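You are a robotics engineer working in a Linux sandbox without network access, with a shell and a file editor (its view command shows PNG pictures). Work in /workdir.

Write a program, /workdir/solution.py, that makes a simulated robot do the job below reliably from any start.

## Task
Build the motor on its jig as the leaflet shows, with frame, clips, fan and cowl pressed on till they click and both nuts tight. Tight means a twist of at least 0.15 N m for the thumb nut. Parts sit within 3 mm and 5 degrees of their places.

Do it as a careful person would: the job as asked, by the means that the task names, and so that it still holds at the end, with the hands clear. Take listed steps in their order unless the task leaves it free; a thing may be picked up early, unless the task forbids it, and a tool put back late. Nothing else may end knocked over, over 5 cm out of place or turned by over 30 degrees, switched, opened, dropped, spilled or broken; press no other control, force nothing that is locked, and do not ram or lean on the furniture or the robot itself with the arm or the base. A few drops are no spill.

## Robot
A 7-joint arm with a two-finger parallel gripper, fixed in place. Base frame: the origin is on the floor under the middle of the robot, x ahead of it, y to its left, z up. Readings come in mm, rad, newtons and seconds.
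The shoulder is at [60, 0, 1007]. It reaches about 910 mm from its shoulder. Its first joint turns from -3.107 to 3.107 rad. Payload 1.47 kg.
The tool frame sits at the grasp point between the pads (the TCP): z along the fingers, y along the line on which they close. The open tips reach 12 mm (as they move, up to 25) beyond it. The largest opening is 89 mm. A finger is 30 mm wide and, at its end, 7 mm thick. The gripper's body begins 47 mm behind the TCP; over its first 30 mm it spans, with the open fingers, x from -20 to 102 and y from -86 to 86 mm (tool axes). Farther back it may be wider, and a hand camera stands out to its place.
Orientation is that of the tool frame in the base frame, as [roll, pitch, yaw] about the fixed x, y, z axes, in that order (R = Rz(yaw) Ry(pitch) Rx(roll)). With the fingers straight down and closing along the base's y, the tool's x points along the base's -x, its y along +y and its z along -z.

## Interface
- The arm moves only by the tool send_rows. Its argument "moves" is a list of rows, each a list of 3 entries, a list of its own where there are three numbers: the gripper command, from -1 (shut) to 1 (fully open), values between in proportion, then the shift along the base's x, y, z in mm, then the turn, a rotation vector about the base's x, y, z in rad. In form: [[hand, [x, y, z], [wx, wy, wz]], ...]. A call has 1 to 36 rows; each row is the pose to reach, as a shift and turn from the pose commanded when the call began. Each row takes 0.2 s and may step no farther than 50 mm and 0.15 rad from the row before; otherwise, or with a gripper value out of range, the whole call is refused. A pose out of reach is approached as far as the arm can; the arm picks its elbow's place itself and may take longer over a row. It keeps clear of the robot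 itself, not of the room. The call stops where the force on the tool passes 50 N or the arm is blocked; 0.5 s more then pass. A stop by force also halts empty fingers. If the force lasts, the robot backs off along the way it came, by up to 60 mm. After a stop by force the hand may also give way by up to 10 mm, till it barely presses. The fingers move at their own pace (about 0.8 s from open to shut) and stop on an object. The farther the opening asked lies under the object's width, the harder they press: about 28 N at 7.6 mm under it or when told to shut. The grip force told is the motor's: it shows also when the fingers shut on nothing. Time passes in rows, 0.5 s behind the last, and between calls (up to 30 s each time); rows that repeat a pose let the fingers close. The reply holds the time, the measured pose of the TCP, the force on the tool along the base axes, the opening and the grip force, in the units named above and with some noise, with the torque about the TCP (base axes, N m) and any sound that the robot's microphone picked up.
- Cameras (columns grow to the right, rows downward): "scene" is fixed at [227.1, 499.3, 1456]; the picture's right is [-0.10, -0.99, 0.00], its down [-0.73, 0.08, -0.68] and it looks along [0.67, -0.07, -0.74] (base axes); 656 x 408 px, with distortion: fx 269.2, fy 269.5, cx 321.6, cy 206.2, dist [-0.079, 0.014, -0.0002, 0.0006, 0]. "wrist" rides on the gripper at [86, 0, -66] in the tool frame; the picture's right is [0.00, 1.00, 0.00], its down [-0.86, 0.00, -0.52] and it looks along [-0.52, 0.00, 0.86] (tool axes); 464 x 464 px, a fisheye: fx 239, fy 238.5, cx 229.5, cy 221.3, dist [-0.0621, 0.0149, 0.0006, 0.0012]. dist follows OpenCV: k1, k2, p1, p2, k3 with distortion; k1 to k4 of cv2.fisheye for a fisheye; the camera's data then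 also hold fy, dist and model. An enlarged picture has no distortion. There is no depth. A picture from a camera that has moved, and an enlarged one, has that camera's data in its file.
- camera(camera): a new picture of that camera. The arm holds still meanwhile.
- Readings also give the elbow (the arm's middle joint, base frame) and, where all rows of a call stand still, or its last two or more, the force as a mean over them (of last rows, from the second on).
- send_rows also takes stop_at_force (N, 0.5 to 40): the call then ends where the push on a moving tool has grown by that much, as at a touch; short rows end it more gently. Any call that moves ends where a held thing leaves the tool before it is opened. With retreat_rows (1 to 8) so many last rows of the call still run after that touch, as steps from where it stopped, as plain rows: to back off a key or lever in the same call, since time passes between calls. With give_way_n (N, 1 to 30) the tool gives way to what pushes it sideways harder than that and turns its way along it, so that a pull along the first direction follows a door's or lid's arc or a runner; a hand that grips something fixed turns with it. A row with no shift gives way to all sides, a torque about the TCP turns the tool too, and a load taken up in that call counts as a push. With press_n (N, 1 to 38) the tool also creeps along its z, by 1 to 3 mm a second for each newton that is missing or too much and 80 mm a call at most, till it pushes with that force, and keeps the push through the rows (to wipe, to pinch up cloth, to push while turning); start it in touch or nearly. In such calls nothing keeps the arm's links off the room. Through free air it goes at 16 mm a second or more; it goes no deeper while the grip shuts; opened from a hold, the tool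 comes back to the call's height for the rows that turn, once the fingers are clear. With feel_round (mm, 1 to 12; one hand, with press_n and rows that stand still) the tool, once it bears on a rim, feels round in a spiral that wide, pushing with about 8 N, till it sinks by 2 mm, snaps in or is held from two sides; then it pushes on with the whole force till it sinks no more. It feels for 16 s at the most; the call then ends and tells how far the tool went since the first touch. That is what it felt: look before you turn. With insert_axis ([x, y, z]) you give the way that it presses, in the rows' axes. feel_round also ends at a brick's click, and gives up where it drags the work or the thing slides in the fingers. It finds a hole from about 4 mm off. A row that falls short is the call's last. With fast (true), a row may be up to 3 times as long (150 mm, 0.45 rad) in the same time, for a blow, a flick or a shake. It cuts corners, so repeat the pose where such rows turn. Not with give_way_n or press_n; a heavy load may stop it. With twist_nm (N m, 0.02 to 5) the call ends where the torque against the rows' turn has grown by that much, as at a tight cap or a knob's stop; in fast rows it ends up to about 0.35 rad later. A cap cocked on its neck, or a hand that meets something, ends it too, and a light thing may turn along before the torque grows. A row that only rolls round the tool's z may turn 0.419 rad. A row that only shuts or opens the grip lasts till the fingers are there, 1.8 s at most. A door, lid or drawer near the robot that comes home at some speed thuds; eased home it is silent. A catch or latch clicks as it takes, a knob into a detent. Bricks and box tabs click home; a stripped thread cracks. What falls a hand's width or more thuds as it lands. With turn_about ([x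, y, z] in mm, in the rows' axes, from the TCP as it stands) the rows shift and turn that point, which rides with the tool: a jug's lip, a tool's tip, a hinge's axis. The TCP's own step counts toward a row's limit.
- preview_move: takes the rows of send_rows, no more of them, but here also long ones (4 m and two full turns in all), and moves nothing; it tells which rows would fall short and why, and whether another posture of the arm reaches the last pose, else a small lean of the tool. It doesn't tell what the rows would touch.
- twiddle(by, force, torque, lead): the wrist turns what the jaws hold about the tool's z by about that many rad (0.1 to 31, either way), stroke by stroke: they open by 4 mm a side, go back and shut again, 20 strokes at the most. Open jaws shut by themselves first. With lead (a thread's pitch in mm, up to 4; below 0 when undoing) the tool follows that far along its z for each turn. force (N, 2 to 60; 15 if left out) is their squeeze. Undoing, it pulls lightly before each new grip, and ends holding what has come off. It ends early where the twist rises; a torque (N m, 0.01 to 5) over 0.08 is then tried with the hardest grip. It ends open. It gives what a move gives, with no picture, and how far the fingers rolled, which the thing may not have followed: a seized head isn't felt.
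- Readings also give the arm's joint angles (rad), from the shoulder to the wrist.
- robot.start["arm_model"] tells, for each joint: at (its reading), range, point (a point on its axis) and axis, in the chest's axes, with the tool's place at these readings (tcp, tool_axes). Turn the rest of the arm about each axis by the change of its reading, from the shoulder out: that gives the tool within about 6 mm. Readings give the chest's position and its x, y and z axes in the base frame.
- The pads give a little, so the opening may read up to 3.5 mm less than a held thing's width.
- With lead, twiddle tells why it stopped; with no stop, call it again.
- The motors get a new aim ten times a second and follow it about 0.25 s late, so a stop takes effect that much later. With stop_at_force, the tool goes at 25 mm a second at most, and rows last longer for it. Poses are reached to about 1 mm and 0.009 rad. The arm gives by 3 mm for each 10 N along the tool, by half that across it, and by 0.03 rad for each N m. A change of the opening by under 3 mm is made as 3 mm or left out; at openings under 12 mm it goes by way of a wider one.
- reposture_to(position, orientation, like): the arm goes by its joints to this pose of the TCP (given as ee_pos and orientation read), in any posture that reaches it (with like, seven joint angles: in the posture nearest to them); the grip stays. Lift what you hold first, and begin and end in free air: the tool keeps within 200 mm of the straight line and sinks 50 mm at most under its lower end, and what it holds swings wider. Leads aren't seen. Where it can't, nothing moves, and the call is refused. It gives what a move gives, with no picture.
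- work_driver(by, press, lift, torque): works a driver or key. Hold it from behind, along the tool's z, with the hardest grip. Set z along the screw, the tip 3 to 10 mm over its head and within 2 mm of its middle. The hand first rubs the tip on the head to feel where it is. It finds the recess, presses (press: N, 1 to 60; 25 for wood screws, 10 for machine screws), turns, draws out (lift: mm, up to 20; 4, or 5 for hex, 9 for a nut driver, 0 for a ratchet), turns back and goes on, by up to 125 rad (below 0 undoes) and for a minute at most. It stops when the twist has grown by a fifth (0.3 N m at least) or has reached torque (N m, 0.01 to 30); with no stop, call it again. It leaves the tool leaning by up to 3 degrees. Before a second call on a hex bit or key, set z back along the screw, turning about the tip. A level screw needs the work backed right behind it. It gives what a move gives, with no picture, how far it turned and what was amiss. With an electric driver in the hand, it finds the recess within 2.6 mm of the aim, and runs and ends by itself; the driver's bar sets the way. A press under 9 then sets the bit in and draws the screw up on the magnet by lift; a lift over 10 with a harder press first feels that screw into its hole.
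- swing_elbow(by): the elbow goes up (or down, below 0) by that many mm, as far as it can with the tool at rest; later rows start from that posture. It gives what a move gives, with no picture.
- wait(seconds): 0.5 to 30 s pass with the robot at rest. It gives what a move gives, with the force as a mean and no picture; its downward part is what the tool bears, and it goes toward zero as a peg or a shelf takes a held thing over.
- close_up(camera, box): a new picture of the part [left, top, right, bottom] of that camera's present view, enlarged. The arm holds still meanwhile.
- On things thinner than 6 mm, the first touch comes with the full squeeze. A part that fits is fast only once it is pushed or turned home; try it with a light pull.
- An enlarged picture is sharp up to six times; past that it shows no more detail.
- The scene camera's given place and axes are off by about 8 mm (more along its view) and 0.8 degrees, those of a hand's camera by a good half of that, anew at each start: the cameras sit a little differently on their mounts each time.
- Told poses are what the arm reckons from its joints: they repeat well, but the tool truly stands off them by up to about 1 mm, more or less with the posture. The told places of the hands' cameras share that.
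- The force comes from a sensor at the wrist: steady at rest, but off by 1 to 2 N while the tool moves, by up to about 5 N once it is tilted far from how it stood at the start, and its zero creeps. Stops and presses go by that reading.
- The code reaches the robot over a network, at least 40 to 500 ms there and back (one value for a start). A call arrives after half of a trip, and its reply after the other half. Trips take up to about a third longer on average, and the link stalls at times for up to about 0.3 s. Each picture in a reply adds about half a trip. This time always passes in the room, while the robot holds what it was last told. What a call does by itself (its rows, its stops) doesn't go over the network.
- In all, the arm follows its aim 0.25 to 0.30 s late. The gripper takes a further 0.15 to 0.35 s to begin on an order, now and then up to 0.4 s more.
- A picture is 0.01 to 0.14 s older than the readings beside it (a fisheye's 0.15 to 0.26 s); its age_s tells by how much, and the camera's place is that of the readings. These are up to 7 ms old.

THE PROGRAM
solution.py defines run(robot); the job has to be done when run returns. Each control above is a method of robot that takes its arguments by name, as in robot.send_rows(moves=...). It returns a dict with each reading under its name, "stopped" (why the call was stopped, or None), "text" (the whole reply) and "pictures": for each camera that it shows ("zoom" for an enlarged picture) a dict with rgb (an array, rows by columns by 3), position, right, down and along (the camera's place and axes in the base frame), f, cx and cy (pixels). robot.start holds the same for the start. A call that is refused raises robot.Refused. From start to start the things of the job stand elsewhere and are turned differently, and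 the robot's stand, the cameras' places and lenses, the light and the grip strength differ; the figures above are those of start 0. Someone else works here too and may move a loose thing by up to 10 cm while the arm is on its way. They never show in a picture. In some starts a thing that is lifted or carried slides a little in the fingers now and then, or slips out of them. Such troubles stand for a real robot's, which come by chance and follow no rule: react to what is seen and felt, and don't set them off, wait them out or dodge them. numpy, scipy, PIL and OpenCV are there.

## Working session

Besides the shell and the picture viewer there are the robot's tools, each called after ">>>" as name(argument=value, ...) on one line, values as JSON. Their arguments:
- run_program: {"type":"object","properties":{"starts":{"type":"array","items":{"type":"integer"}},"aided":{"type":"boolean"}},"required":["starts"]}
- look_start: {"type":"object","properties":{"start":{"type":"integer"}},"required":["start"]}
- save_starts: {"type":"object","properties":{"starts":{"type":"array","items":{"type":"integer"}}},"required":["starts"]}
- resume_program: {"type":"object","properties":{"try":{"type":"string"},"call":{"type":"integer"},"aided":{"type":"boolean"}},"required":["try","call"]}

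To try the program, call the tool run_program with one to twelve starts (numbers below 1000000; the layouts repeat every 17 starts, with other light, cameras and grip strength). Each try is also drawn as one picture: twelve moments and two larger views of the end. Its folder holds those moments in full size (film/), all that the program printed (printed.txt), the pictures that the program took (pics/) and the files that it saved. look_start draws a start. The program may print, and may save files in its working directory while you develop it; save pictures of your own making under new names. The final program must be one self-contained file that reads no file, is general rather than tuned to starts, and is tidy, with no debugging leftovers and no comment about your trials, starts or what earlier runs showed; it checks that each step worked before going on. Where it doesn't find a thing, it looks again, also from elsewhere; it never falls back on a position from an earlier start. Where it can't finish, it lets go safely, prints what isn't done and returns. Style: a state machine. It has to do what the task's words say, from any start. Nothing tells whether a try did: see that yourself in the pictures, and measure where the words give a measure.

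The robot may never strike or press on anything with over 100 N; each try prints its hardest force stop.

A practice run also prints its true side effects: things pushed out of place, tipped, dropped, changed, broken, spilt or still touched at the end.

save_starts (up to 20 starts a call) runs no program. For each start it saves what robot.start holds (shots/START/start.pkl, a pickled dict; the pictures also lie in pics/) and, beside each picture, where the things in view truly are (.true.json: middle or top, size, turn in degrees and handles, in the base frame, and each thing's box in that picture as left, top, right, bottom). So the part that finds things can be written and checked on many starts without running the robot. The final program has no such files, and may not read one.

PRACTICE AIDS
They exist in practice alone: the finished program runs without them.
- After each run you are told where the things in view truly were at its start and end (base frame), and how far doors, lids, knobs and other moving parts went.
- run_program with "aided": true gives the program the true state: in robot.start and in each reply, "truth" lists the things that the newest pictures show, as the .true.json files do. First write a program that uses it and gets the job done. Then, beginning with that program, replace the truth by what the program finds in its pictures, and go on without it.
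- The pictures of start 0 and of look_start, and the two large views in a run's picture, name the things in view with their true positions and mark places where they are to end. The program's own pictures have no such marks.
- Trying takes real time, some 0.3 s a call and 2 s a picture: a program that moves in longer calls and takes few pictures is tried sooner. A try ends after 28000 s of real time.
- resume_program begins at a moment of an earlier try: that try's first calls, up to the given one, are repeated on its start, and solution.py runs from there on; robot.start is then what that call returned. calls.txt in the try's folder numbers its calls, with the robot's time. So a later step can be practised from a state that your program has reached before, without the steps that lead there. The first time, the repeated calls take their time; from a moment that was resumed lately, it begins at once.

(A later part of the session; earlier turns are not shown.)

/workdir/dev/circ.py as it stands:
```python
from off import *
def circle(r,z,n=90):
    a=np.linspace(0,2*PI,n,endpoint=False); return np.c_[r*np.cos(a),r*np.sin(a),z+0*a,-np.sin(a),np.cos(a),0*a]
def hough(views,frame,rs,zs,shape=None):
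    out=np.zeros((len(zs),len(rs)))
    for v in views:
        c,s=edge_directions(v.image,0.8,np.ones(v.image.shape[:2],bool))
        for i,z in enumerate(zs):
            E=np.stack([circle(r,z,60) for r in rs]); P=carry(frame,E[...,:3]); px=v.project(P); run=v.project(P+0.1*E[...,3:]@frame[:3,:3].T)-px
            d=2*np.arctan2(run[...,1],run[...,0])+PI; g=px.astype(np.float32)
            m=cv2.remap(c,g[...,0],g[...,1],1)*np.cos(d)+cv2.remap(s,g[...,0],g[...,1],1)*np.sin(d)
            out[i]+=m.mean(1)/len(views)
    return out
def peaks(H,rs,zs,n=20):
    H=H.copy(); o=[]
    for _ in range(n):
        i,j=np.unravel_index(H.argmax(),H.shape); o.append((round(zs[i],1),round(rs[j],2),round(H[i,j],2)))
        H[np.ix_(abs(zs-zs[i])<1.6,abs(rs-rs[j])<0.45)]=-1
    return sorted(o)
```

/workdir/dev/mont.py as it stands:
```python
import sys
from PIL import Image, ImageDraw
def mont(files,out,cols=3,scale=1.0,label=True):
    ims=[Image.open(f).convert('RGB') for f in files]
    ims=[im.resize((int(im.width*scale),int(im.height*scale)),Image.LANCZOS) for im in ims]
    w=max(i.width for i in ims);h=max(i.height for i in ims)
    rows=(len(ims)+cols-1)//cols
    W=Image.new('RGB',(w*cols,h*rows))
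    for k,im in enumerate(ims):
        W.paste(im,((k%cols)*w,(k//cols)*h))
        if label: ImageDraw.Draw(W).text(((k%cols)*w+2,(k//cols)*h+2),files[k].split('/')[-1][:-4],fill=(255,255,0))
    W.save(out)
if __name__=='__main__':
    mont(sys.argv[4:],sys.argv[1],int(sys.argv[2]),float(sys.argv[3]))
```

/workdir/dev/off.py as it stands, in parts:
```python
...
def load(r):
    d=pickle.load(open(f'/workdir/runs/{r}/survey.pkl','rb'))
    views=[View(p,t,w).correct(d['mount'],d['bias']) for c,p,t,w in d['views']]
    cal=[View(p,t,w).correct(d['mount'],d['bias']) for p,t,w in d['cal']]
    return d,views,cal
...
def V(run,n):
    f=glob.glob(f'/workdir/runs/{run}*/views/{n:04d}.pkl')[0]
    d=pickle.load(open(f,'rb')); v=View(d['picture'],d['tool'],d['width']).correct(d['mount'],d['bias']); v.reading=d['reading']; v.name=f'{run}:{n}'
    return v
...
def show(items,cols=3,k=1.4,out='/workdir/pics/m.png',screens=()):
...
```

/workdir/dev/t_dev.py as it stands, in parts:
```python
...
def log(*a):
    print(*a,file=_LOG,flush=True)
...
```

>>> run_program(starts=[1,9])

```text
start 1: the program ran to its end; ended at 852 s after 386 calls; force stops 0; side effects: none; picture: runs/023_start1/film.png
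truly, at the start (base frame, mm): drive end shield middle [404.0, 265.0, 752.0], turned -58.0 degrees; small ball bearing middle [765.0, 197.0, 762.0], turned -45.0 degrees; small ball bearing middle [804.0, 158.0, 762.0], turned -45.0 degrees; curved magnet middle [314.0, 364.0, 767.0], turned -17.0 degrees; curved magnet middle [266.0, 403.0, 767.0], turned 165.0 degrees; small armature middle [400.0, 520.0, 821.0], turned -45.0 degrees; brush plate middle [861.0, 101.0, 764.0], turned -45.0 degrees; small carbon brush middle [575.0, 20.0, 747.0], turned -67.0 degrees; spacer sleeve middle [630.0, -58.0, 750.0], turned -42.0 degrees; small carbon brush middle [542.0, 54.0, 747.0], turned -39.0 degrees; spacer sleeve middle [743.0, -76.0, 750.0], turned -48.0 degrees; fan end shield middle [408.0, 385.0, 748.0], turned -46.0 degrees; motor frame middle [495.0, 436.0, 795.0], turned -59.0 degrees; brush clip middle [593.0, 100.0, 748.0], turned -10.0 degrees; thumb nut middle [697.0, -2.0, 747.0], turned -42.0 degrees; brush clip middle [630.0, 115.0, 748.0], turned -24.0 degrees
truly, at the end (base frame, mm): drive end shield middle [404.0, 265.0, 752.0], turned -58.0 degrees; small ball bearing middle [765.0, 197.0, 762.0], turned -45.0 degrees; small ball bearing middle [804.0, 158.0, 762.0], turned -45.0 degrees; curved magnet middle [314.0, 364.0, 767.0], turned -17.0 degrees; curved magnet middle [266.0, 403.0, 767.0], turned 165.0 degrees; small armature middle [400.0, 520.0, 821.0], turned -45.0 degrees; brush plate middle [861.0, 101.0, 764.0], turned -45.0 degrees; small carbon brush middle [471.0, 186.0, 747.0], turned -97.0 degrees; spacer sleeve middle [630.0, -58.0, 750.0], turned -42.0 degrees; small carbon brush middle [563.0, 65.0, 747.0], turned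 116.0 degrees; spacer sleeve middle [743.0, -76.0, 750.0], turned -48.0 degrees; fan end shield middle [408.0, 385.0, 748.0], turned -46.0 degrees; motor frame middle [495.0, 436.0, 795.0], turned -59.0 degrees; brush clip middle [593.0, 100.0, 748.0], turned -10.0 degrees; thumb nut middle [697.0, -2.0, 747.0], turned -42.0 degrees; brush clip middle [303.0, 501.0, 748.0], turned -35.0 degrees
ack step 0 approach call 248: the arm was held up on its way
setback step 0 search call 250: the arm was held up on its way
setback step 0 search call 252: the arm was held up on its way
setback step 0 search call 254: the arm was held up on its way
setback step 0 search call 256: the arm was held up on its way
setback step 0 search call 258: the arm was held up on its way
setback step 0 search call 260: the arm was held up on its way
setback step 0 search call 262: the arm was held up on its way
setback step 0 search call 264: the arm was held up on its way
setback step 0 search call 266: the arm was held up on its way
setback step 0 search call 268: the arm was held up on its way
FAILED thumb nut calls 247-268: 
setback step 0 approach call 270: the arm was held up on its way
setback step 0 search call 272: the arm was held up on its way
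setback step 0 search call 274: the arm was held up on its way
setback step 0 search call 276: the arm was held up on its way
setback step 0 search call 278: the arm was held up on its way
setback step 0 search call 280: the arm was held up on its way
setback step 0 search call 282: the arm was held up on its way
setback step 0 search call 284: the arm was held up on its way
setback step 0 search call 286: the arm was held up on its way
setback step 0 search call 288: the arm was held up on its way
setback step 0 search call 290: the arm was held up on its way
FAILED sleeve calls 269-290: 
setback step 0 approach call 292: the arm was held up on its way
setback step 0 search call 294: the arm was held up on its way
setback step 0 search call 296: the arm was held up on its way
setback step 0 search call 298: the arm was held up on its way
setback step 0 search call 300: the arm was held up on its way
setback step 0 search call 302: the arm was held up on its way
setback step 0 search call 304: the arm was held up on its way
setback step 0 search call 306: the arm was held up on its way
setback step 0 search call 308: the arm was held up on its way
setback step 0 search call 310: the arm was held up on its way
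setback step 0 search call 312: the arm was held up on its way
FAILED clip calls 291-312: 
setback step 0 approach call 314: the arm was held up on its way
setback step 0 search call 330: the arm was held up on its way
setback step 0 bring call 353: test drop
OK brush calls 313-367 setbacks 3
setback step 0 bring call 379: the magnet was lost or held up on the way
OK magnet calls 371-382 setbacks 1
built 0 real 449

start 9: the program ran to its end; ended at 1118 s after 417 calls; force stops 0; side effects: none; picture: runs/023_start9/film.png
truly, at the start (base frame, mm): drive end shield middle [400.0, 240.0, 752.0], turned -32.0 degrees; small ball bearing middle [765.0, 197.0, 762.0], turned -45.0 degrees; small ball bearing middle [804.0, 158.0, 762.0], turned -45.0 degrees; curved magnet middle [288.0, 321.0, 767.0], turned -28.0 degrees; curved magnet middle [295.0, 417.0, 767.0], turned 134.0 degrees; small armature middle [400.0, 520.0, 821.0], turned -45.0 degrees; brush plate middle [861.0, 101.0, 764.0], turned -45.0 degrees; small carbon brush middle [656.0, 117.0, 747.0], turned -54.0 degrees; spacer sleeve middle [661.0, -37.0, 750.0], turned -67.0 degrees; small carbon brush middle [591.0, -11.0, 747.0], turned -13.0 degrees; spacer sleeve middle [732.0, -97.0, 750.0], turned -51.0 degrees; fan end shield middle [477.0, 364.0, 748.0], turned -25.0 degrees; motor frame middle [607.0, 378.0, 795.0], turned -36.0 degrees; brush clip middle [577.0, 68.0, 748.0], turned -40.0 degrees; thumb nut middle [713.0, 20.0, 747.0], turned -46.0 degrees; brush clip middle [704.0, 90.0, 748.0], turned -29.0 degrees
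truly, at the end (base frame, mm): 
setback step 0 bring call 53: test drop
OK sleeve calls 44-68 setbacks 1
setback step 0 bring call 83: test drop
OK clip calls 72-116 setbacks 2
setback step 0 bring call 126: the brush was lost or held up on the way
OK brush calls 120-129 setbacks 1
setback step 0 bring call 145: test drop
OK magnet calls 133-190 setbacks 2
setback step 0 bring call 203: test drop
OK thumb nut calls 194-217 setbacks 1
setback step 0 bring call 230: test drop
setback step 0 approach call 253: the arm was held up on its way
OK sleeve calls 221-280 setbacks 4
setback step 0 bring call 292: the clip was lost or held up on the way
OK clip calls 284-295 setbacks 1
setback step 0 bring call 310: test drop
setback step 0 approach call 334: the brush is not where it was
OK brush calls 299-348 setbacks 3
setback step 0 bring call 362: test drop
setback step 0 survey call 416: not found
FAILED magnet calls 352-416: 
built 0 real 556
```

```bash
cd /workdir; cat > dev/lg2.sh <<'E'
#!/bin/bash
# lg2.sh run from to [width]: condensed log between call numbers
cd /workdir; awk -v a=$2 -v b=$3 '{ if (match($0,/call [0-9]+/)) n=substr($0,RSTART+5,RLENGTH-5)+0; else if (match($0,/^   #[0-9]+/)) n=substr($0,5,RLENGTH-4)+0; if(n>=a&&n<=b)print}' runs/$1*/log.txt | grep -v -E "^   #[0-9]+ [0-9]+  t.*w[0-9.]+$|^== .* (approach|pick|release|choose|recover) |joints" | sed -E 's/; the commanded pose is now the measured one//; s/ +/ /g' | cut -c1-${4:-200}
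E
chmod +x dev/lg2.sh; dev/lg2.sh 023_start9 53 420
```

```text
!! SETBACK bring test drop
 slip [0. 0. 0.] [0. 0. 0.]
== 0 sleeve search call 55 real 79
 identify at [ 206.13 -175.76 -34. ] 1s [0.76, 0.76, 0.76, 0.33, 0.32, 0.29, 0.28, 0.28] tilt 2 bottom -0.7
 fit 0061_3_sleeve s0.76 n173 J[ 203.68 -174.3 -34.53] yaw39.9 up[-1.37 0.61]
 grasp at [615.27 -12.61 768.41] wrist -4 tilt 0 room 6 cost 16 span 15.0
 fit 0063_4_sleeve s1.00 n110 J[ 203.59 -173.45 -33.98] yaw39.9 up[0.01 0.01]
 #65 9 {'stop': 6} t184 p[ 202.9 -173.6 -5.9] F[-0.1 -0.2 -0.5] w27.2
== 0 sleeve bring call 67 real 97
 fit 0068_5_sleeve s1.00 n90 J[ 203.84 -172.81 -18.73] yaw40.0 up[-0.11 -0.06]
 #70 14 {'stop': 5} t194 p[ 203.3 -173.3 -5.7] F[-0.1 -0.3 -0.8] w14.8
 grasp at [705.25 92.93 769.45] wrist 54 tilt 0 room 18 cost 9 span 19.0
 fit 0074_6_clip s0.82 n74 J[194.73 -39.06 -34.51] yaw16.0 up[ 0.01 -0.03]
 #77 8 {'stop': 6} t211 p[194.3 -36.5 -6.1] F[-0.4 -0.1 -0.4] w30.8
== 0 clip bring call 79 real 106
!! SETBACK bring test drop
 slip [0. 0. 0.] [-0. -0. -0.]
== 0 clip search call 85 real 110
 identify at [209.43 -20.77 -34. ] 2s [0.87, 0.85, 0.85, 0.85, 0.84, 0.83, 0.74, 0.56] tilt 90 bottom -3.0
 fit 0091_8_clip s0.84 n223 J[204.42 -29.27 -27.33] yaw172.1 up[13.32 55.73]
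 grasp at [727.4 95.4 765.35] wrist 24 tilt 10 room 11 cost 66 span 13.1 TURN to 0 slant 80 drop 17.0
 fit 0093_9_clip s0.87 n143 J[204.74 -31.2 -26.85] yaw157.4 up[13.3 55.73]
 #96 9 {'stop': 6} t265 p[207.8 -19.8 -6.6] F[-1. -0.5 1.9] w24.8
== 0 clip set_down call 98 real 134
 fit 0100_0_clip s1.00 n71 J[ 259.74 -149.86 -3.9 ] yaw101.5 up[0.51 0.33]
 #102 6 {'stop': 4} t280 p[ 264.1 -168.1 -8.2] F[0.7 1.7 1. ] w12.8
 grasp at [674.82 -36.66 769.43] wrist -30 tilt 0 room 19 cost 1 span 19.0
 fit 0106_1_clip s0.88 n74 J[ 263.03 -147.99 -34.52] yaw-75.1 up[-0.03 0. ]
 fit 0110_2_clip s0.77 n74 J[ 262.03 -148.27 -34.58] yaw-75.5 up[-0.01 0.01]
 #113 8 {'stop': 6} t318 p[ 264.8 -147.7 -5.8] F[-0.5 0.1 -0.7] w31.2
== 0 clip bring call 115 real 162
 fit 0116_3_clip s1.00 n38 J[ 262.91 -148.5 -19.91] yaw-75.7 up[-2.86 -0.64]
 #118 14 {'stop': 5} t328 p[ 264.8 -147. -5.2] F[-0.3 0.1 -0.6] w19.2
 grasp at [662.51 121.86 772.32] wrist 25 tilt 0 room 28 cost 9 span 10.0
 fit 0122_4_brush s0.85 n100 J[141.59 -53.8 -34.02] yaw-8.5 up[-0.01 -0.08]
 #123 7 {'stop': 6} t345 p[142.3 -45. -1.9] F[-0.3 0. -0.4] w22.4
== 0 brush bring call 125 real 175
 #126 33 t354 p[ 58.8 -144.4 139.1] F[-0.5 0.1 -0.4] w10.0 out of reach, approached as far as the arm can: row 20 (row 20: the arm is stretched; short by 4.0 mm and 0.0 rad)
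!! SETBACK bring the brush was lost or held up on the way
 slip [0. 0. 0.] [ 0. -0. -0.]
 fit 0128_5_brush s0.13 n38 J[ 47.84 -173.87 127.13] yaw-15.2 up[19.68 42.02]
 fit 0128_6_brush s0.86 n38 J[ 47.31 -172.9 123.87] yaw-15.2 up[19.7 39.39]
== 0 brush bring call 128 real 180
 fit 0129_7_brush s0.84 n38 J[ 47.29 -172.79 123.89] yaw-15.2 up[19.72 39.44]
 fit 0129_8_brush s0.84 n37 J[ 47.29 -172.76 123.88] yaw-15.1 up[19.72 39.45]
 #131 14 {'stop': 5} t366 p[142.8 -45.1 0.1] F[ 0. 0.2 -0.2] w10.0 stopped in row 14
 grasp at [294.66 417.23 804.41] wrist 74 tilt 0 room 32 cost 10 span 13.2
 fit 0135_9_magnet s0.83 n162 J[-325.78 -77.25 -34.23] yaw178.5 up[0.01 0. ]
 #139 8 {'stop': 6} t385 p[-326.9 -95.2 30. ] F[-0.4 0.1 -0.7] w24.8
== 0 magnet bring call 141 real 190
!! SETBACK bring test drop
 slip [0. 0. 0.] [ 0. 0. -0.]
== 0 magnet search call 147 real 194
 identify at [-333.23 -119.28 -34. ] 2s [0.45, 0.45, 0.41, 0.4, 0.4, 0.24, 0.24, 0.24] tilt 90 bottom -0.7
 fit 0153_1_magnet s0.41 n216 J[-327.57 -94.26 -10.25] yaw163.3 up[-16.44 -54.89]
 identify at [-316.14 -83.28 -34. ] 3s [0.22, 0.22, 0.21, 0.2, 0.19, 0.18, 0.18, 0.17] tilt 20 bottom -8.0
 fit 0157_3_magnet s0.22 n223 J[-333.86 -105.23 -33.63] yaw-22.2 up[18.09 8.35]
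 identify at [-325.94 -158.55 -34. ] 2s [0.12, 0.12, 0.11, 0.1, 0.09, 0.08, 0.08, 0.07] tilt 9 bottom 2.3
 fit 0161_5_magnet s0.12 n307 J[-334.4 -129.95 -33.39] yaw158.7 up[3.6 8.42]
 identify at [-326.03 -137.62 -34. ] 2s [0.51, 0.51, 0.5, 0.47, 0.47, 0.46, 0.46, 0.25] tilt 90 bottom -0.2
 fit 0171_7_magnet s0.50 n217 J[-327.31 -94.08 -9.62] yaw163.2 up[-16.52 -54.86]
 grasp at [274.79 408.11 770.74] wrist -35 tilt 16 room 15 cost 55 span 40.1 TURN to 0 slant 75 drop 0.0
 fit 0173_8_magnet s0.74 n213 J[-342.97 -144.52 -9.15] yaw-16.7 up[16.46 54.88]
 #175 8 {'stop': 6} t475 p[-334.9 -114.5 -2.8] F[-0.6 -0.1 -0.6] w51.6
== 0 magnet set_down call 177 real 237
 fit 0179_9_magnet s0.75 n166 J[-351.02 -123.12 -21.92] yaw-42.6 up[0.31 0.05]
 fit 0179_0_magnet s0.75 n165 J[-350.97 -123.05 -22.05] yaw-42.6 up[0.35 0.08]
 #181 5 {'stop': 4} t491 p[-357. -127.8 -2.2] F[0.6 1.1 2.9] w40.4 stopped in row 5:
 grasp at [274.51 416.06 804.38] wrist 30 tilt 0 room 57 cost 4 span 13.2
 fit 0185_1_magnet s0.89 n161 J[-351.85 -122.6 -34.33] yaw-42.6 up[-0.01 -0.03]
 #187 8 {'stop': 6} t516 p[-340.5 -109.8 29.2] F[-0.6 0.2 -0.8] w25.6
== 0 magnet bring call 189 real 258
 fit 0190_2_magnet s0.85 n119 J[-351.49 -122.54 -19.18] yaw-42.2 up[-0.2 -0.39]
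 fit 0190_3_magnet s0.83 n120 J[-351.26 -122.69 -19.49] yaw-42.0 up[-0.16 -0.47]
 #192 14 {'stop': 5} t527 p[-339.9 -109.5 29.3] F[-0.3 0.2 -1.4] w13.2
 grasp at [713.05 19.41 767.45] wrist -2 tilt 0 room 16 cost 9 span 23.0
 fit 0196_4_thumbnut s1.00 n93 J[250.21 -82.74 -34.03] yaw44.8 up[-0.01 -0.01]
 #197 8 {'stop': 6} t540 p[250.2 -83. -7.1] F[-0.6 0.2 -0.9] w34.4
== 0 thumb nut bring call 199 real 268
!! SETBACK bring test drop
 slip [0. 0. 0.] [-0. -0. 0.]
== 0 thumb nut search call 205 real 272
 identify at [197.77 -17.55 -34. ] 1s [0.53, 0.51, 0.48, 0.36, 0.34, 0.29, 0.27, 0.26] tilt 1 bottom -4.2
 fit 0211_6_thumbnut s0.53 n229 J[196.4 -17.86 -37.89] yaw45.6 up[ 1.29 -0.69]
 grasp at [720.34 103.5 763.48] wrist 7 tilt 0 room 12 cost 21 span 23.0
 fit 0213_7_thumbnut s0.62 n93 J[196.87 -17.45 -37.9 ] yaw60.6 up[0.01 0.03]
 #214 8 {'stop': 6} t580 p[196.7 -17.2 -9.5] F[-0.8 1.3 1.7] w34.8
== 0 thumb nut bring call 216 real 285
 fit 0217_8_thumbnut s0.59 n92 J[196.67 -17.78 -24.5 ] yaw60.6 up[-0.01 -0.06]
 fit 0217_9_thumbnut s0.60 n92 J[196.55 -17.99 -24.64] yaw60.6 up[0.14 0.18]
 #219 14 {'stop': 5} t591 p[197.1 -17.2 -8.9] F[-1. -0.3 2.1] w22.8
 grasp at [731.43 -96.65 768.35] wrist -7 tilt 0 room 33 cost 10 span 15.0
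 fit 0223_0_sleeve s1.00 n110 J[ 345.53 -152.01 -33.96] yaw29.8 up[0.02 0.01]
 #224 9 {'stop': 6} t603 p[ 345.3 -152.2 -5.6] F[-0.7 0.3 -0.9] w26.8
== 0 sleeve bring call 226 real 293
!! SETBACK bring test drop
 slip [0. 0. 0.] [ 0. -0. 0.]
== 0 sleeve search call 232 real 297
 identify at [ 341.88 -131.96 -34. ] 1s [0.54, 0.53, 0.46, 0.42, 0.39, 0.39, 0.36, 0.32] tilt 92 bottom -1.0
 fit 0238_2_sleeve s0.54 n172 J[ 333.28 -138.82 -26.8 ] yaw124.8 up[47.31 32.24]
 grasp at [744.94 -81.14 766.47] wrist -4 tilt 2 room 23 cost 108 span 14.9 TURN to 90 slant 0 drop 0.0
 fit 0240_3_sleeve s0.93 n172 J[ 350.52 -126.85 -26.5 ] yaw-55.8 up[-47.43 -32.14]
 #244 8 {'stop': 6} t660 p[ 344.1 -131.2 -7.8] F[-0.6 0.6 -1.2] w27.2
== 0 sleeve set_down call 246 real 324
 fit 0248_4_sleeve s0.87 n111 J[ 349.78 -133.51 -14.93] yaw-111.5 up[-53.34 20.92]
 #250 5 {'stop': 4} t672 p[ 342.9 -130.5 -8.4] F[-0.8 0.5 0.7] w14.4
 grasp at [738.21 -65.77 769.04] wrist 119 tilt 15 room 22 cost 37 span 14.9 TURN to 0 slant 75 drop 0.0
 #253 26 t690 p[ 334.9 -131.9 180.2] F[-0.6 0.7 -1.1] w27.6 out of reach, approached as far as the arm can: row 10 (row 10: the arm is stretched; short by 2.0 mm and 0.122 rad)
!! SETBACK approach the arm was held up on its way
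== 0 sleeve search call 254 real 345
 identify at [ 338.71 -128.77 -34. ] 1s [0.69, 0.61, 0.54, 0.51, 0.41, 0.41, 0.4, 0.35] tilt 93 bottom -1.1
 fit 0260_6_sleeve s0.69 n173 J[ 330.85 -126.35 -26.84] yaw67.2 up[ 53.04 -21.51]
 grasp at [737.88 -64.94 769.37] wrist 119 tilt 17 room 22 cost 49 span 14.9 TURN to 0 slant 70 drop 0.0
 fit 0262_7_sleeve s0.89 n172 J[ 349.78 -133.49 -26.5 ] yaw-112.1 up[-53.13 21.43]
 #266 8 {'stop': 6} t732 p[ 327.3 -124.3 -5.3] F[-1.1 0.8 2.1] w26.4
== 0 sleeve set_down call 268 real 368
 fit 0270_8_sleeve s0.97 n117 J[ 320. -129.64 -21.82] yaw-166.5 up[0.28 0.08]
 #272 5 {'stop': 4} t747 p[ 330.6 -148.6 -9.3] F[-0.1 2.5 2.4] w14.8
 grasp at [729.01 -63.16 768.41] wrist 4 tilt 0 room 26 cost 2 span 15.0
 fit 0276_9_sleeve s1.00 n110 J[ 319.89 -129.73 -34.01] yaw43.3 up[0. 0.]
 #277 9 {'stop': 6} t772 p[ 320.4 -129.8 -5.7] F[-0.5 0.6 -0.8] w28.0
== 0 sleeve bring call 279 real 392
 fit 0280_0_sleeve s1.00 n90 J[ 319.99 -129.67 -18.42] yaw43.2 up[ 0.05 -0.06]
 #282 14 {'stop': 5} t783 p[ 320. -130. -5.9] F[-0.1 0.8 0.4] w14.8
 grasp at [677.59 -36.78 768.85] wrist -27 tilt 0 room 28 cost 1 span 19.0
 fit 0286_1_clip s0.77 n74 J[ 262.02 -148.06 -34.69] yaw-75.4 up[-0. 0.01]
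 #289 8 {'stop': 6} t798 p[ 265. -147.7 -5. ] F[-0.4 0.2 -0.9] w30.8
== 0 clip bring call 291 real 401
 #292 22 t806 p[ 199.5 -182.8 47.1] F[-0.2 1.5 -2.1] w19.2 out of reach, approached as far as the arm can: row 14 (row 14: the arm is stretched; short by 5.0 mm and 0.0 rad)
!! SETBACK bring the clip was lost or held up on the way
 slip [0. 0. 0.] [-0. -0. -0.]
 fit 0294_2_clip s0.95 n38 J[ 173.85 -183.06 31.39] yaw-81.3 up[44.07 -1.07]
== 0 clip bring call 294 real 404
 fit 0295_3_clip s0.90 n39 J[ 173.85 -183.08 31.36] yaw-81.3 up[43.89 -1.13]
 #297 14 {'stop': 5} t817 p[ 265. -147.5 -5.2] F[-0.3 0.4 -0.9] w19.2
 grasp at [662.94 121.71 772.26] wrist 25 tilt 0 room 15 cost 9 span 10.0
 fit 0301_4_brush s0.91 n101 J[141.63 -52.36 -33.92] yaw-8.0 up[-0.01 -0.08]
 #304 7 {'stop': 6} t837 p[143.3 -43.9 -1.7] F[-0.4 0.6 -0.8] w22.4
== 0 brush bring call 306 real 419
!! SETBACK bring test drop
 slip [0. 0. 0.] [-0. -0. -0.]
== 0 brush search call 312 real 423
 identify at [162.86 9.08 -34. ] 1s [0.71, 0.71, 0.71, 0.64, 0.64, 0.63, 0.63, 0.57] tilt 90 bottom -0.3
 fit 0318_6_brush s0.71 n117 J[162.52 0.93 -28.62] yaw0.7 up[-0.99 57.29]
 grasp at [722.09 158.1 770.16] wrist 32 tilt 12 room 9 cost 58 span 14.0 TURN to 0 slant 80 drop 6.8
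 fit 0320_7_brush s0.70 n114 J[164.57 2.77 -28.68] yaw29.0 up[-8.58 56.6 ]
 #324 6 {'stop': 6} t891 p[159.2 22.8 -3.2] F[-0.1 0.2 -0.7] w26.4
== 0 brush set_down call 326 real 446
 fit 0328_8_brush s0.52 n84 J[ 381.31 -149.72 -14.87] yaw95.2 up[-1.26 0. ]
 fit 0328_9_brush s0.59 n89 J[ 382.02 -148.83 -16.07] yaw96.3 up[-4.46 -0.07]
 #330 5 {'stop': 4} t907 p[ 383. -175. -6.9] F[1.2 2.3 0.7] w15.2
 grasp at [ 763.97 -124.98 772.28] wrist -30 tilt 0 room 38 cost 1 span 10.0
 fit 0334_0_brush s0.08 n83 J[ 379.25 -140.75 -34. ] yaw-85.5 up[ 0. -0.01]
!! SETBACK approach the brush is not where it was
== 0 brush search call 335 real 469
 identify at [ 457.39 -160.99 -34. ] 1s [0.78, 0.77, 0.76, 0.74, 0.74, 0.73, 0.71, 0.66] tilt 2 bottom -1.2
 fit 0341_2_brush s0.77 n114 J[ 455.73 -161.83 -34.95] yaw96.7 up[-2.28 -0.35]
 grasp at [ 805.36 -183.35 771.63] wrist -24 tilt 14 room 63 cost 24 span 10.0
 fit 0343_3_brush s0.74 n97 J[ 455.8 -161.46 -33.92] yaw-83.0 up[-0.04 -0.01]
 #345 7 {'stop': 6} t965 p[ 458.9 -160.8 -2.2] F[-0.5 0.4 -0.6] w21.6
== 0 brush bring call 347 real 491
 fit 0348_4_brush s0.89 n37 J[ 456.69 -161.4 -18.79] yaw-83.0 up[-1.39 -0.17]
 #350 14 {'stop': 5} t976 p[ 458.7 -161.8 -2.3] F[-0.2 0.5 -0.3] w10.0
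 grasp at [275.33 416.37 804.05] wrist 30 tilt 0 room 57 cost 4 span 13.2
 fit 0354_5_magnet s0.87 n162 J[-351.32 -122.58 -34.53] yaw-41.8 up[-0. -0.01]
 #356 8 {'stop': 6} t992 p[-339.6 -109.9 29.8] F[-0.5 0.8 -1.2] w24.8
== 0 magnet bring call 358 real 499
!! SETBACK bring test drop
 slip [0. 0. 0.] [-0. -0. 0.]
== 0 magnet search call 364 real 503
 identify at [-306.42 -31.34 -34. ] 2s [0.42, 0.39, 0.38, 0.38, 0.38, 0.34, 0.32, 0.25] tilt 91 bottom 0.9
 fit 0370_7_magnet s0.42 n249 J[-317.99 -57.96 -7.85] yaw-20.3 up[19.92 53.71]
 identify at [-289.32 4.67 -34. ] 2s [0.22, 0.21, 0.2, 0.18, 0.18, 0.17, 0.17, 0.16] tilt 7 bottom -18.6
 fit 0374_9_magnet s0.21 n261 J[-295. -12.78 -52.36] yaw7.7 up[-4.18 -6.19]
 identify at [-327.74 -65.2 -34. ] 2s [0.26, 0.19, 0.18, 0.17, 0.14, 0.11, 0.1, 0.1] tilt 9 bottom 5.0
 fit 0378_1_magnet s0.18 n244 J[-312.94 -40.08 -27.13] yaw120.6 up[-1.19 9.09]
 identify at [-313.06 5.95 -34. ] 3s [0.24, 0.24, 0.23, 0.22, 0.21, 0.21, 0.19, 0.18] tilt 75 bottom -10.8
 fit 0384_3_magnet s0.25 n218 J[-313.62 17.77 -21.4 ] yaw-175.1 up[ 0.05 -55.47]
 identify at [-274.3 -19.49 -34. ] 2s [0.22, 0.22, 0.22, 0.19, 0.18, 0.16, 0.16, 0.15] tilt 94 bottom -1.1
 fit 0390_5_magnet s0.22 n216 J[-320.85 -14.23 -7.38] yaw-111.2 up[ 53.57 -20. ]
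 identify at [-320.16 -44.01 -34. ] 2s [0.49, 0.47, 0.47, 0.43, 0.43, 0.42, 0.41, 0.26] tilt 90 bottom -0.6
 fit 0400_7_magnet s0.49 n216 J[-299.71 -7.55 -9.86] yaw159.5 up[-20.08 -53.66]
 identify at [-279.86 -46.27 -34. ] 2s [0.21, 0.21, 0.21, 0.19, 0.15, 0.15, 0.15, 0.15] tilt 17 bottom -6.5
 fit 0404_9_magnet s0.21 n259 J[-312.64 -29.33 -33.33] yaw-85.1 up[17.05 -1.14]
== 0 magnet survey call 416 real 555
!! SETBACK survey not found
drive e 0.93 [400. 240.] | thumb n 0.80 [808. -27.] | bearing 0.89 [803. 158.] | fan 0.87 [536. 107.] | bearing 0.87 [764. 197.] | cowl 0.85 [784. 33.] | fan end 0.84 [476. 365.] | clip 0.80 [576. 68.
== 0 magnet withdraw call 416 real 555
```

```bash
cd /workdir; head -c 1500 runs/023_start1/printed.txt; echo; grep -n -m3 -B8 "held up on its way" runs/023_start1/log.txt | cut -c1-420 | head -40
```

```text
setback step 0 bring call 51: the sleeve was lost or held up on the way
OK sleeve calls 44-54 setbacks 1
setback step 0 bring call 70: test drop
setback step 0 search call 73: the arm was held up on its way
setback step 0 search call 75: the arm was held up on its way
setback step 0 approach call 126: the clip is not where it was
OK clip calls 58-170 setbacks 9
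setback step 0 bring call 184: test drop
OK brush calls 174-221 setbacks 2
setback step 0 approach call 226: the arm was held up on its way
setback step 0 search call 228: the arm was held up on its way
setback step 0 search call 230: the arm was held up on its way
setback step 0 search call 232: the arm was held up on its way
setback step 0 search call 234: the arm was held up on its way
setback step 0 search call 236: the arm was held up on its way
setback step 0 search call 238: the arm was held up on its way
setback step 0 search call 240: the arm was held up on its way
setback step 0 search call 242: the arm was held up on its way
setback step 0 search call 244: the arm was held up on its way
setback step 0 search call 246: the arm was held up on its way
FAILED magnet calls 225-246: 
setback step 0 approach call 248: the arm was held up on its way
setback step 0 search call 250: the arm was held up on its way
setback step 0 search call 252: the arm was held up on its way
setback step 0 search call 254: the arm was held up on its way
setback step 0 search call 256: the arm was held up on its way
setback step 0 sear
73-   #70 4  t166 p[ 99.9 -57.2  82. ] F[-0.7  1.1  0.9] w0.0
74-!! SETBACK bring test drop
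75-   slip [0. 0. 0.] [-0. -0. -0.]
76-== 0 clip recover call 70 real 88
77-   #71 2  t167 p[ 99.9 -57.2  82. ] F[-0.6  1.2  1.2] w0.0
78-   #72 2  t168 p[ 99.9 -57.2  82. ] F[-0.4  0.8  0.9] w8.0
79-== 0 clip search call 72 real 89
80-   #73 21  t170 p[ 98.6 -59.  268.9] F[-0.5  1.   1.1] w88.9 out of reach, approached as far as the arm can: row 7 (row 7: the arm is stretched; short by 1.0 mm and 0.105 rad)
81:!! SETBACK search the arm was held up on its way
82-== 0 clip recover call 73 real 90
83-   #74 2  t171 p[ 98.5 -59.1 268.5] F[-0.6  1.1  0.9] w88.9
84-== 0 clip search call 74 real 90
85-   #75 17  t173 p[ 93.8 -66.5 268. ] F[-0.4  1.1  1.2] w88.9 out of reach, approached as far as the arm can: row 4 (row 4: the arm is stretched; short by 3.0 mm and 0.105 rad)
86:!! SETBACK search the arm was held up on its way
--
302-   #223 14 {'stop': 5} t608 p[ -31.9 -128.9   -1.2] F[-0.5  0.2  0.3] w9.9
303-   #224 2  t610 p[ -32.  -128.8   -1.2] F[-0.3  0.2 -0.1] w20.1
304-   #225 3  t611 p[ -31.6 -129.2   21.2] F[-0.7  0.1  0.1] w20.1
305-== 0 drive end shield choose call 225 real 361
306-   joints [-1.96 -1.18  1.8   1.73 -1.93 -1.3   2.79]
307-   grasp at [313.6  364.52 803.29] wrist -71 tilt 0 room 20 cost 12 span 13.2
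308-== 0 magnet approach call 225 real 361
309-   #226 17  t613 p[-132.7 -126.3  180.6] F[-0.7  0.4  0.2] w24.7 out of reach, approached as far as the arm can: row 7 (row 7: joint 6, 7 at its end (1 is at the shoulder); short by 21.0 mm and 0.017 rad)
310:!! SETBACK approach the arm was held up on its way
```

```bash
cd /workdir; python3 dev/mont.py pics/m.png 4 0.6 runs/023_start9/ov/{0091,0153,0211,0238,0370,0173,0328}*; grep -h "joints" runs/023_start1/log.txt | head -12;  grep -h "joints" runs/023_start9/log.txt | head -24
```

```text
   joints [ 0.9  -0.26  0.21  2.09  0.06  1.3  -0.04]
   joints [ 0.07  0.55 -0.2   1.8   0.15  0.81 -0.19]
   joints [ 0.06  0.34 -0.13  1.61  0.05  1.19 -0.23]
   joints [ 1.74  1.21 -0.34  1.16 -0.65  1.7   2.39]
   joints [ 1.63  0.57 -0.41  1.84 -0.17  0.89 -1.1 ]
   joints [ 1.92  1.32 -0.57  1.07 -0.47  1.66  2.28]
   joints [ 1.2   0.39 -0.27  1.56  0.11  1.21 -0.26]
   joints [ 1.11  0.5  -0.01  1.87  0.1   0.76 -1.49]
   joints [ 1.89  1.5  -0.72  0.84 -0.38  1.76  2.15]
   joints [ 1.28  0.52 -0.18  1.86  0.13  0.78  0.07]
   joints [ 0.28  0.27 -0.38  1.74  0.11  1.16 -0.28]
   joints [-0.64  1.15  0.4   1.88 -2.1  -1.01  0.32]
   joints [ 0.89 -0.26  0.21  2.09  0.06  1.31 -0.05]
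   joints [ 0.6   0.4  -0.98  1.73  0.35  1.21 -0.45]
   joints [ 0.65  0.66 -0.77  1.84  0.59  0.89 -0.31]
   joints [ 0.3   0.79 -0.62  1.03  0.43  1.44 -0.35]
   joints [-0.58  0.92  0.06  1.73  1.51  1.37 -2.63]
   joints [ 0.11  0.7  -0.21  1.56  0.18  0.9   0.37]
   joints [ 0.22  0.68 -0.03  1.58  0.02  0.88 -0.46]
   joints [-0.38 -0.33  1.1   2.19  0.32  1.13 -0.52]
   joints [-1.19 -0.61  2.89  2.25 -1.32  1.22  2.81]
   joints [-0.17  0.76  1.39  2.16 -0.9   1.04  0.11]
   joints [-0.55  0.93  1.08  1.04 -0.78  1.54  0.17]
   joints [-0.38  1.14  0.97  1.18 -0.91  1.25  0.28]
   joints [-0.68  0.96  0.96  0.86 -0.74  1.58  0.1 ]
   joints [-0.49  1.12  0.74  1.02 -0.69  1.23  1.33]
   joints [-0.64  0.91  0.82  0.89 -0.62  1.54  0.07]
   joints [-1.01  1.68  1.3   0.97 -0.22  1.26 -1.77]
   joints [-0.46  0.98  0.61  1.18 -0.55  1.13  0.2 ]
   joints [-0.46  0.77  0.53  1.54 -0.44  0.95  0.72]
   joints [-0.36  0.81  0.77  1.05 -0.54  1.46  0.07]
   joints [-1.32  1.83  1.38  1.4  -0.24  0.72 -1.69]
   joints [-0.56  0.84  0.32  0.92 -0.23  1.25 -0.07]
   joints [-0.27  1.15  0.13  0.82 -0.27  0.97  0.56]
```

View /workdir/pics/m.png

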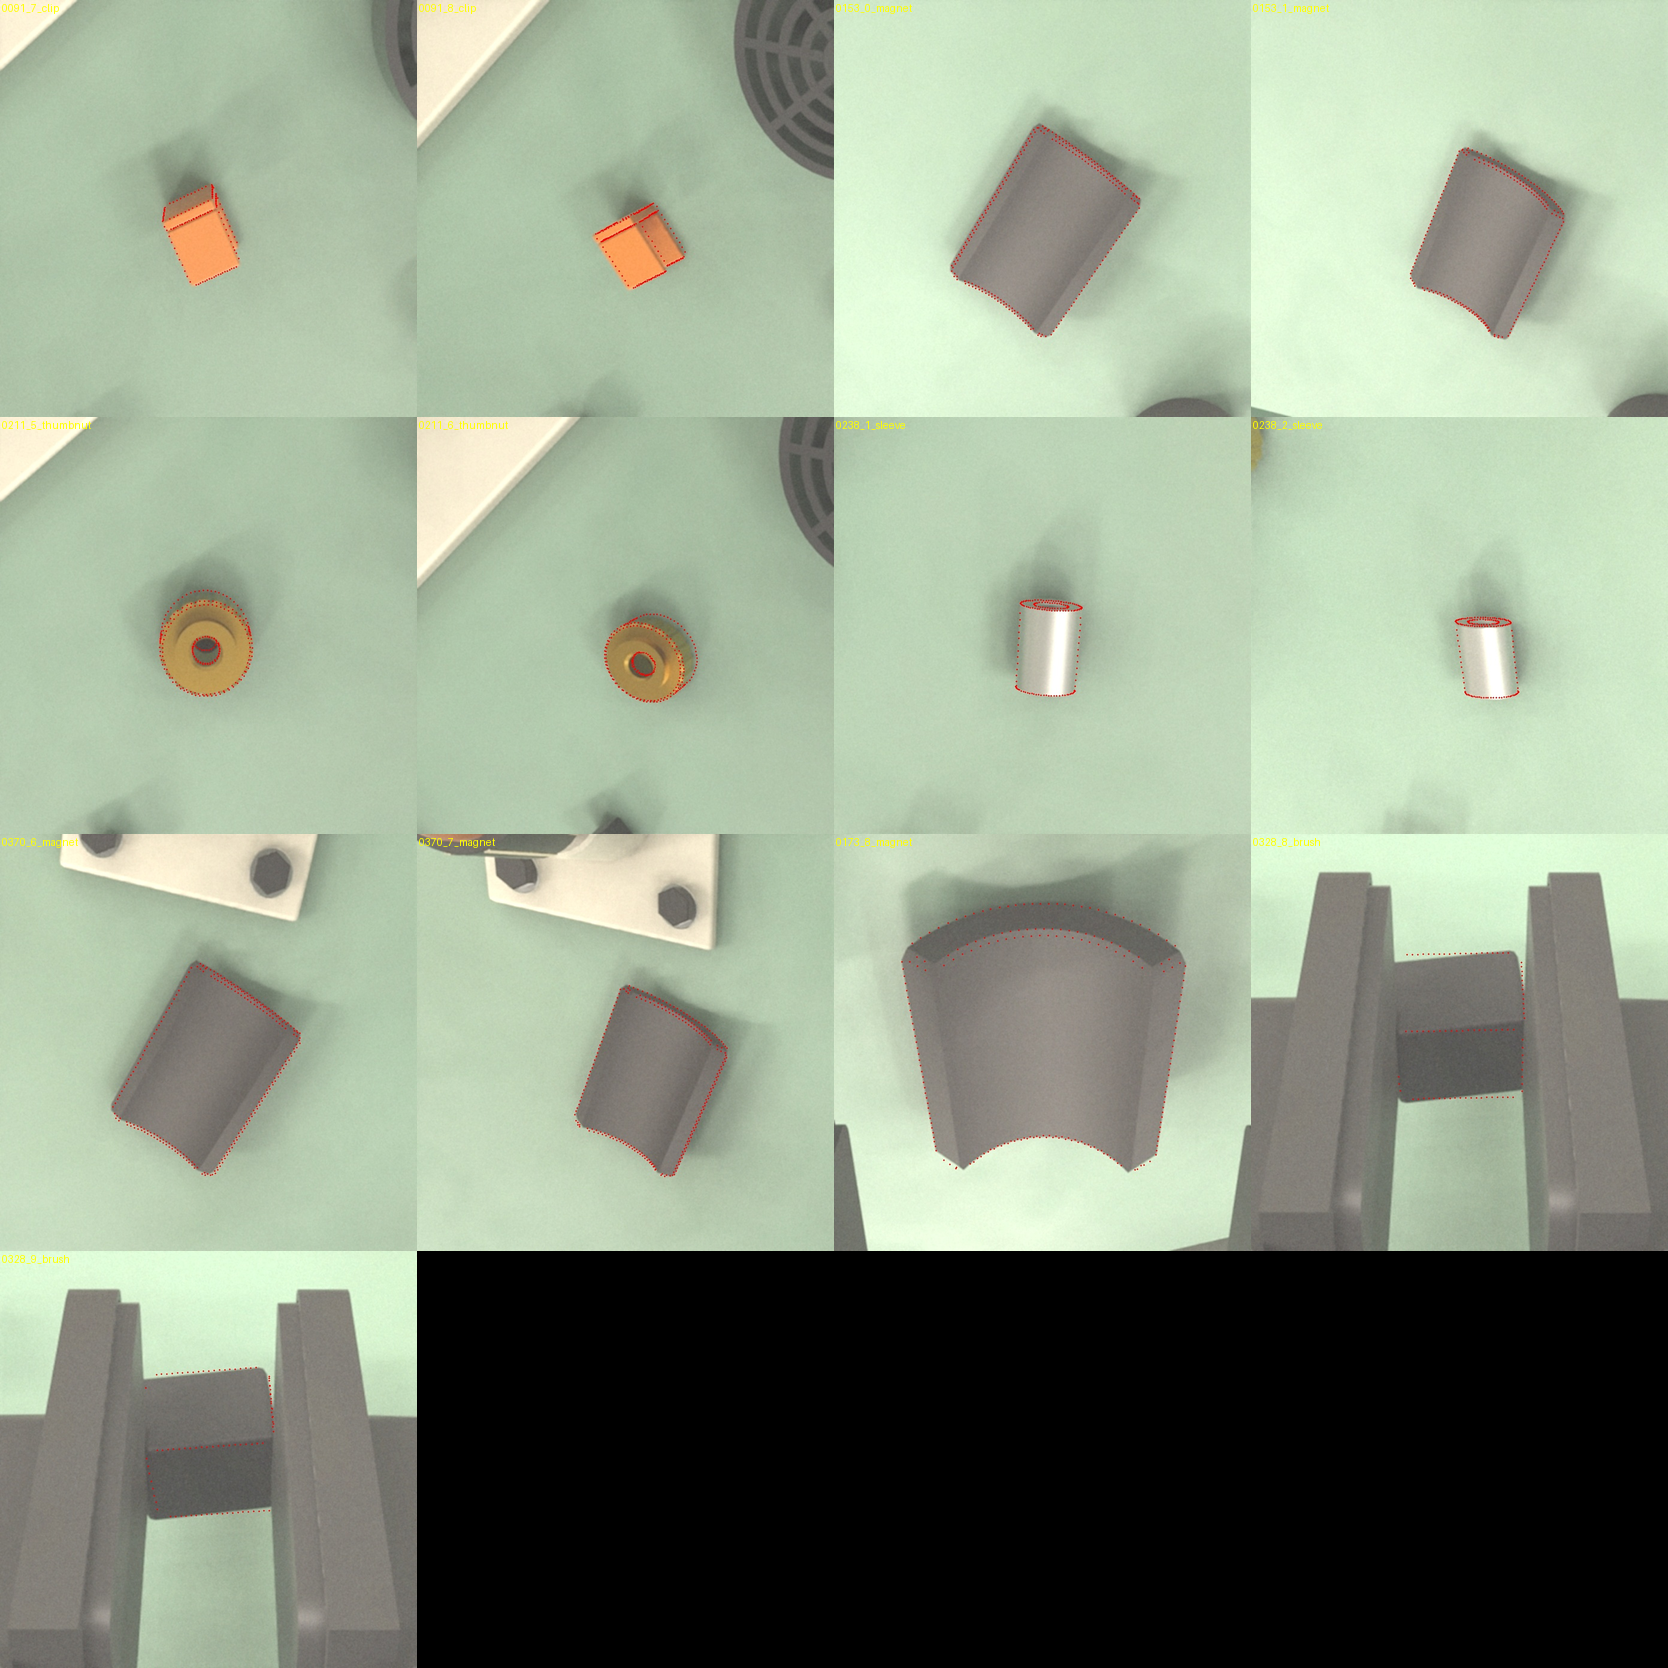

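```bash
cd /workdir/dev; cat dims.py | head -50; cat > x6.py <<'E'
from off import *
import collections
S=collections.defaultdict(set)
for f in glob.glob('/workdir/shots/*/pics/*.true.json'):
    for t in json.load(open(f))['things']: S[t['name']].add(tuple(t['size']))
print({k:sorted(v)[:3] for k,v in S.items() if 'brush' in k or 'nut' in k})
show([V('023_start9',n) for n in (213,217,316,320)]+[V('023_start9',343),V('023_start1',126)],cols=3,k=1.1)
E
python3 x6.py
```

```text
from circ import *
def refine(groups,key,zkey=None,screens=(),pix=(5,3,2.5),prior=(3,3,0.3,0.003,0.003,0.1)):
    """groups: list of (views,thing[,prior]). key(edge row)->name of normal offset; zkey -> name of height offset"""
    shape=groups[0][1].shape; par={}; ch=[np.zeros(6) for g in groups]
    base=[]
    for gi,g in enumerate(groups):
        for v in g[0]:
            e=v.edges_of(g[1],screens)
            n=np.zeros((len(e),3)); lev=e[:,5]==0
            n[lev,0]=e[lev,4]; n[lev,1]=-e[lev,3]
            for i in np.flatnonzero(~lev):
                p=min(shape.prisms,key=lambda p:abs(p.outline(e[i,:1],e[i,1:2])[0])+(9 if not p.foot<=e[i,2]<=p.top else 0)); n[i,:2]=normals(p.outline,e[i:i+1,:2])[0]
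            ks=[key(r,m) for r,m in zip(e,n)]; zs=[zkey(r) if zkey and r[5]==0 else None for r in e]
            for k in ks+zs:
                if k: par.setdefault(k,0.0)
            base.append((gi,v,e,n,ks,zs))
    names=list(par); x=np.zeros(len(names)+6*len(groups))
    idx=lambda ks:np.array([names.index(k) if k else -1 for k in ks])
    base=[(gi,v,e,n,idx(ks),idx(zs)) for gi,v,e,n,ks,zs in base]
    def geo(x,b):
        gi,v,e,n,ki,zi=b; p=np.r_[x[:len(names)],0]; c=x[len(names)+6*gi:][:6]*np.array(groups[gi][2] if len(groups[gi])>2 else prior)
        E=e.copy(); E[:,:3]+=n*p[ki][:,None]; E[:,2]+=p[zi]
        return groups[gi][1].pose@pose(c[:3],lean=c[3:]),E
    for px in pix:
        tr=[b[1].trace(*geo(x,b),px) for b in base]
        def f(x): return np.concatenate([b[1].misfit(*geo(x,b),t) for b,t in zip(base,tr)]+[x[:len(names)]*0.5,x[len(names):]*1.5])
        x=least_squares(f,x,loss='soft_l1',f_scale=0.5).x
    print({k:round(float(v),2) for k,v in zip(names,x)},'rms',np.median(abs(f(x))).round(2))
    return [(b[1],[carry(geo(x,b)[0],geo(x,b)[1][:,:3])]) for b in base],[geo(x,b)[0] for b in base]
{'brush plate': [(108.0, 58.0, 11.0)], 'small carbon brush': [(10.0, 15.0, 14.0)], 'brush clip': [(19.0, 13.0, 17.0)], 'thumb nut': [(23.0, 23.0, 15.0)]}
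```

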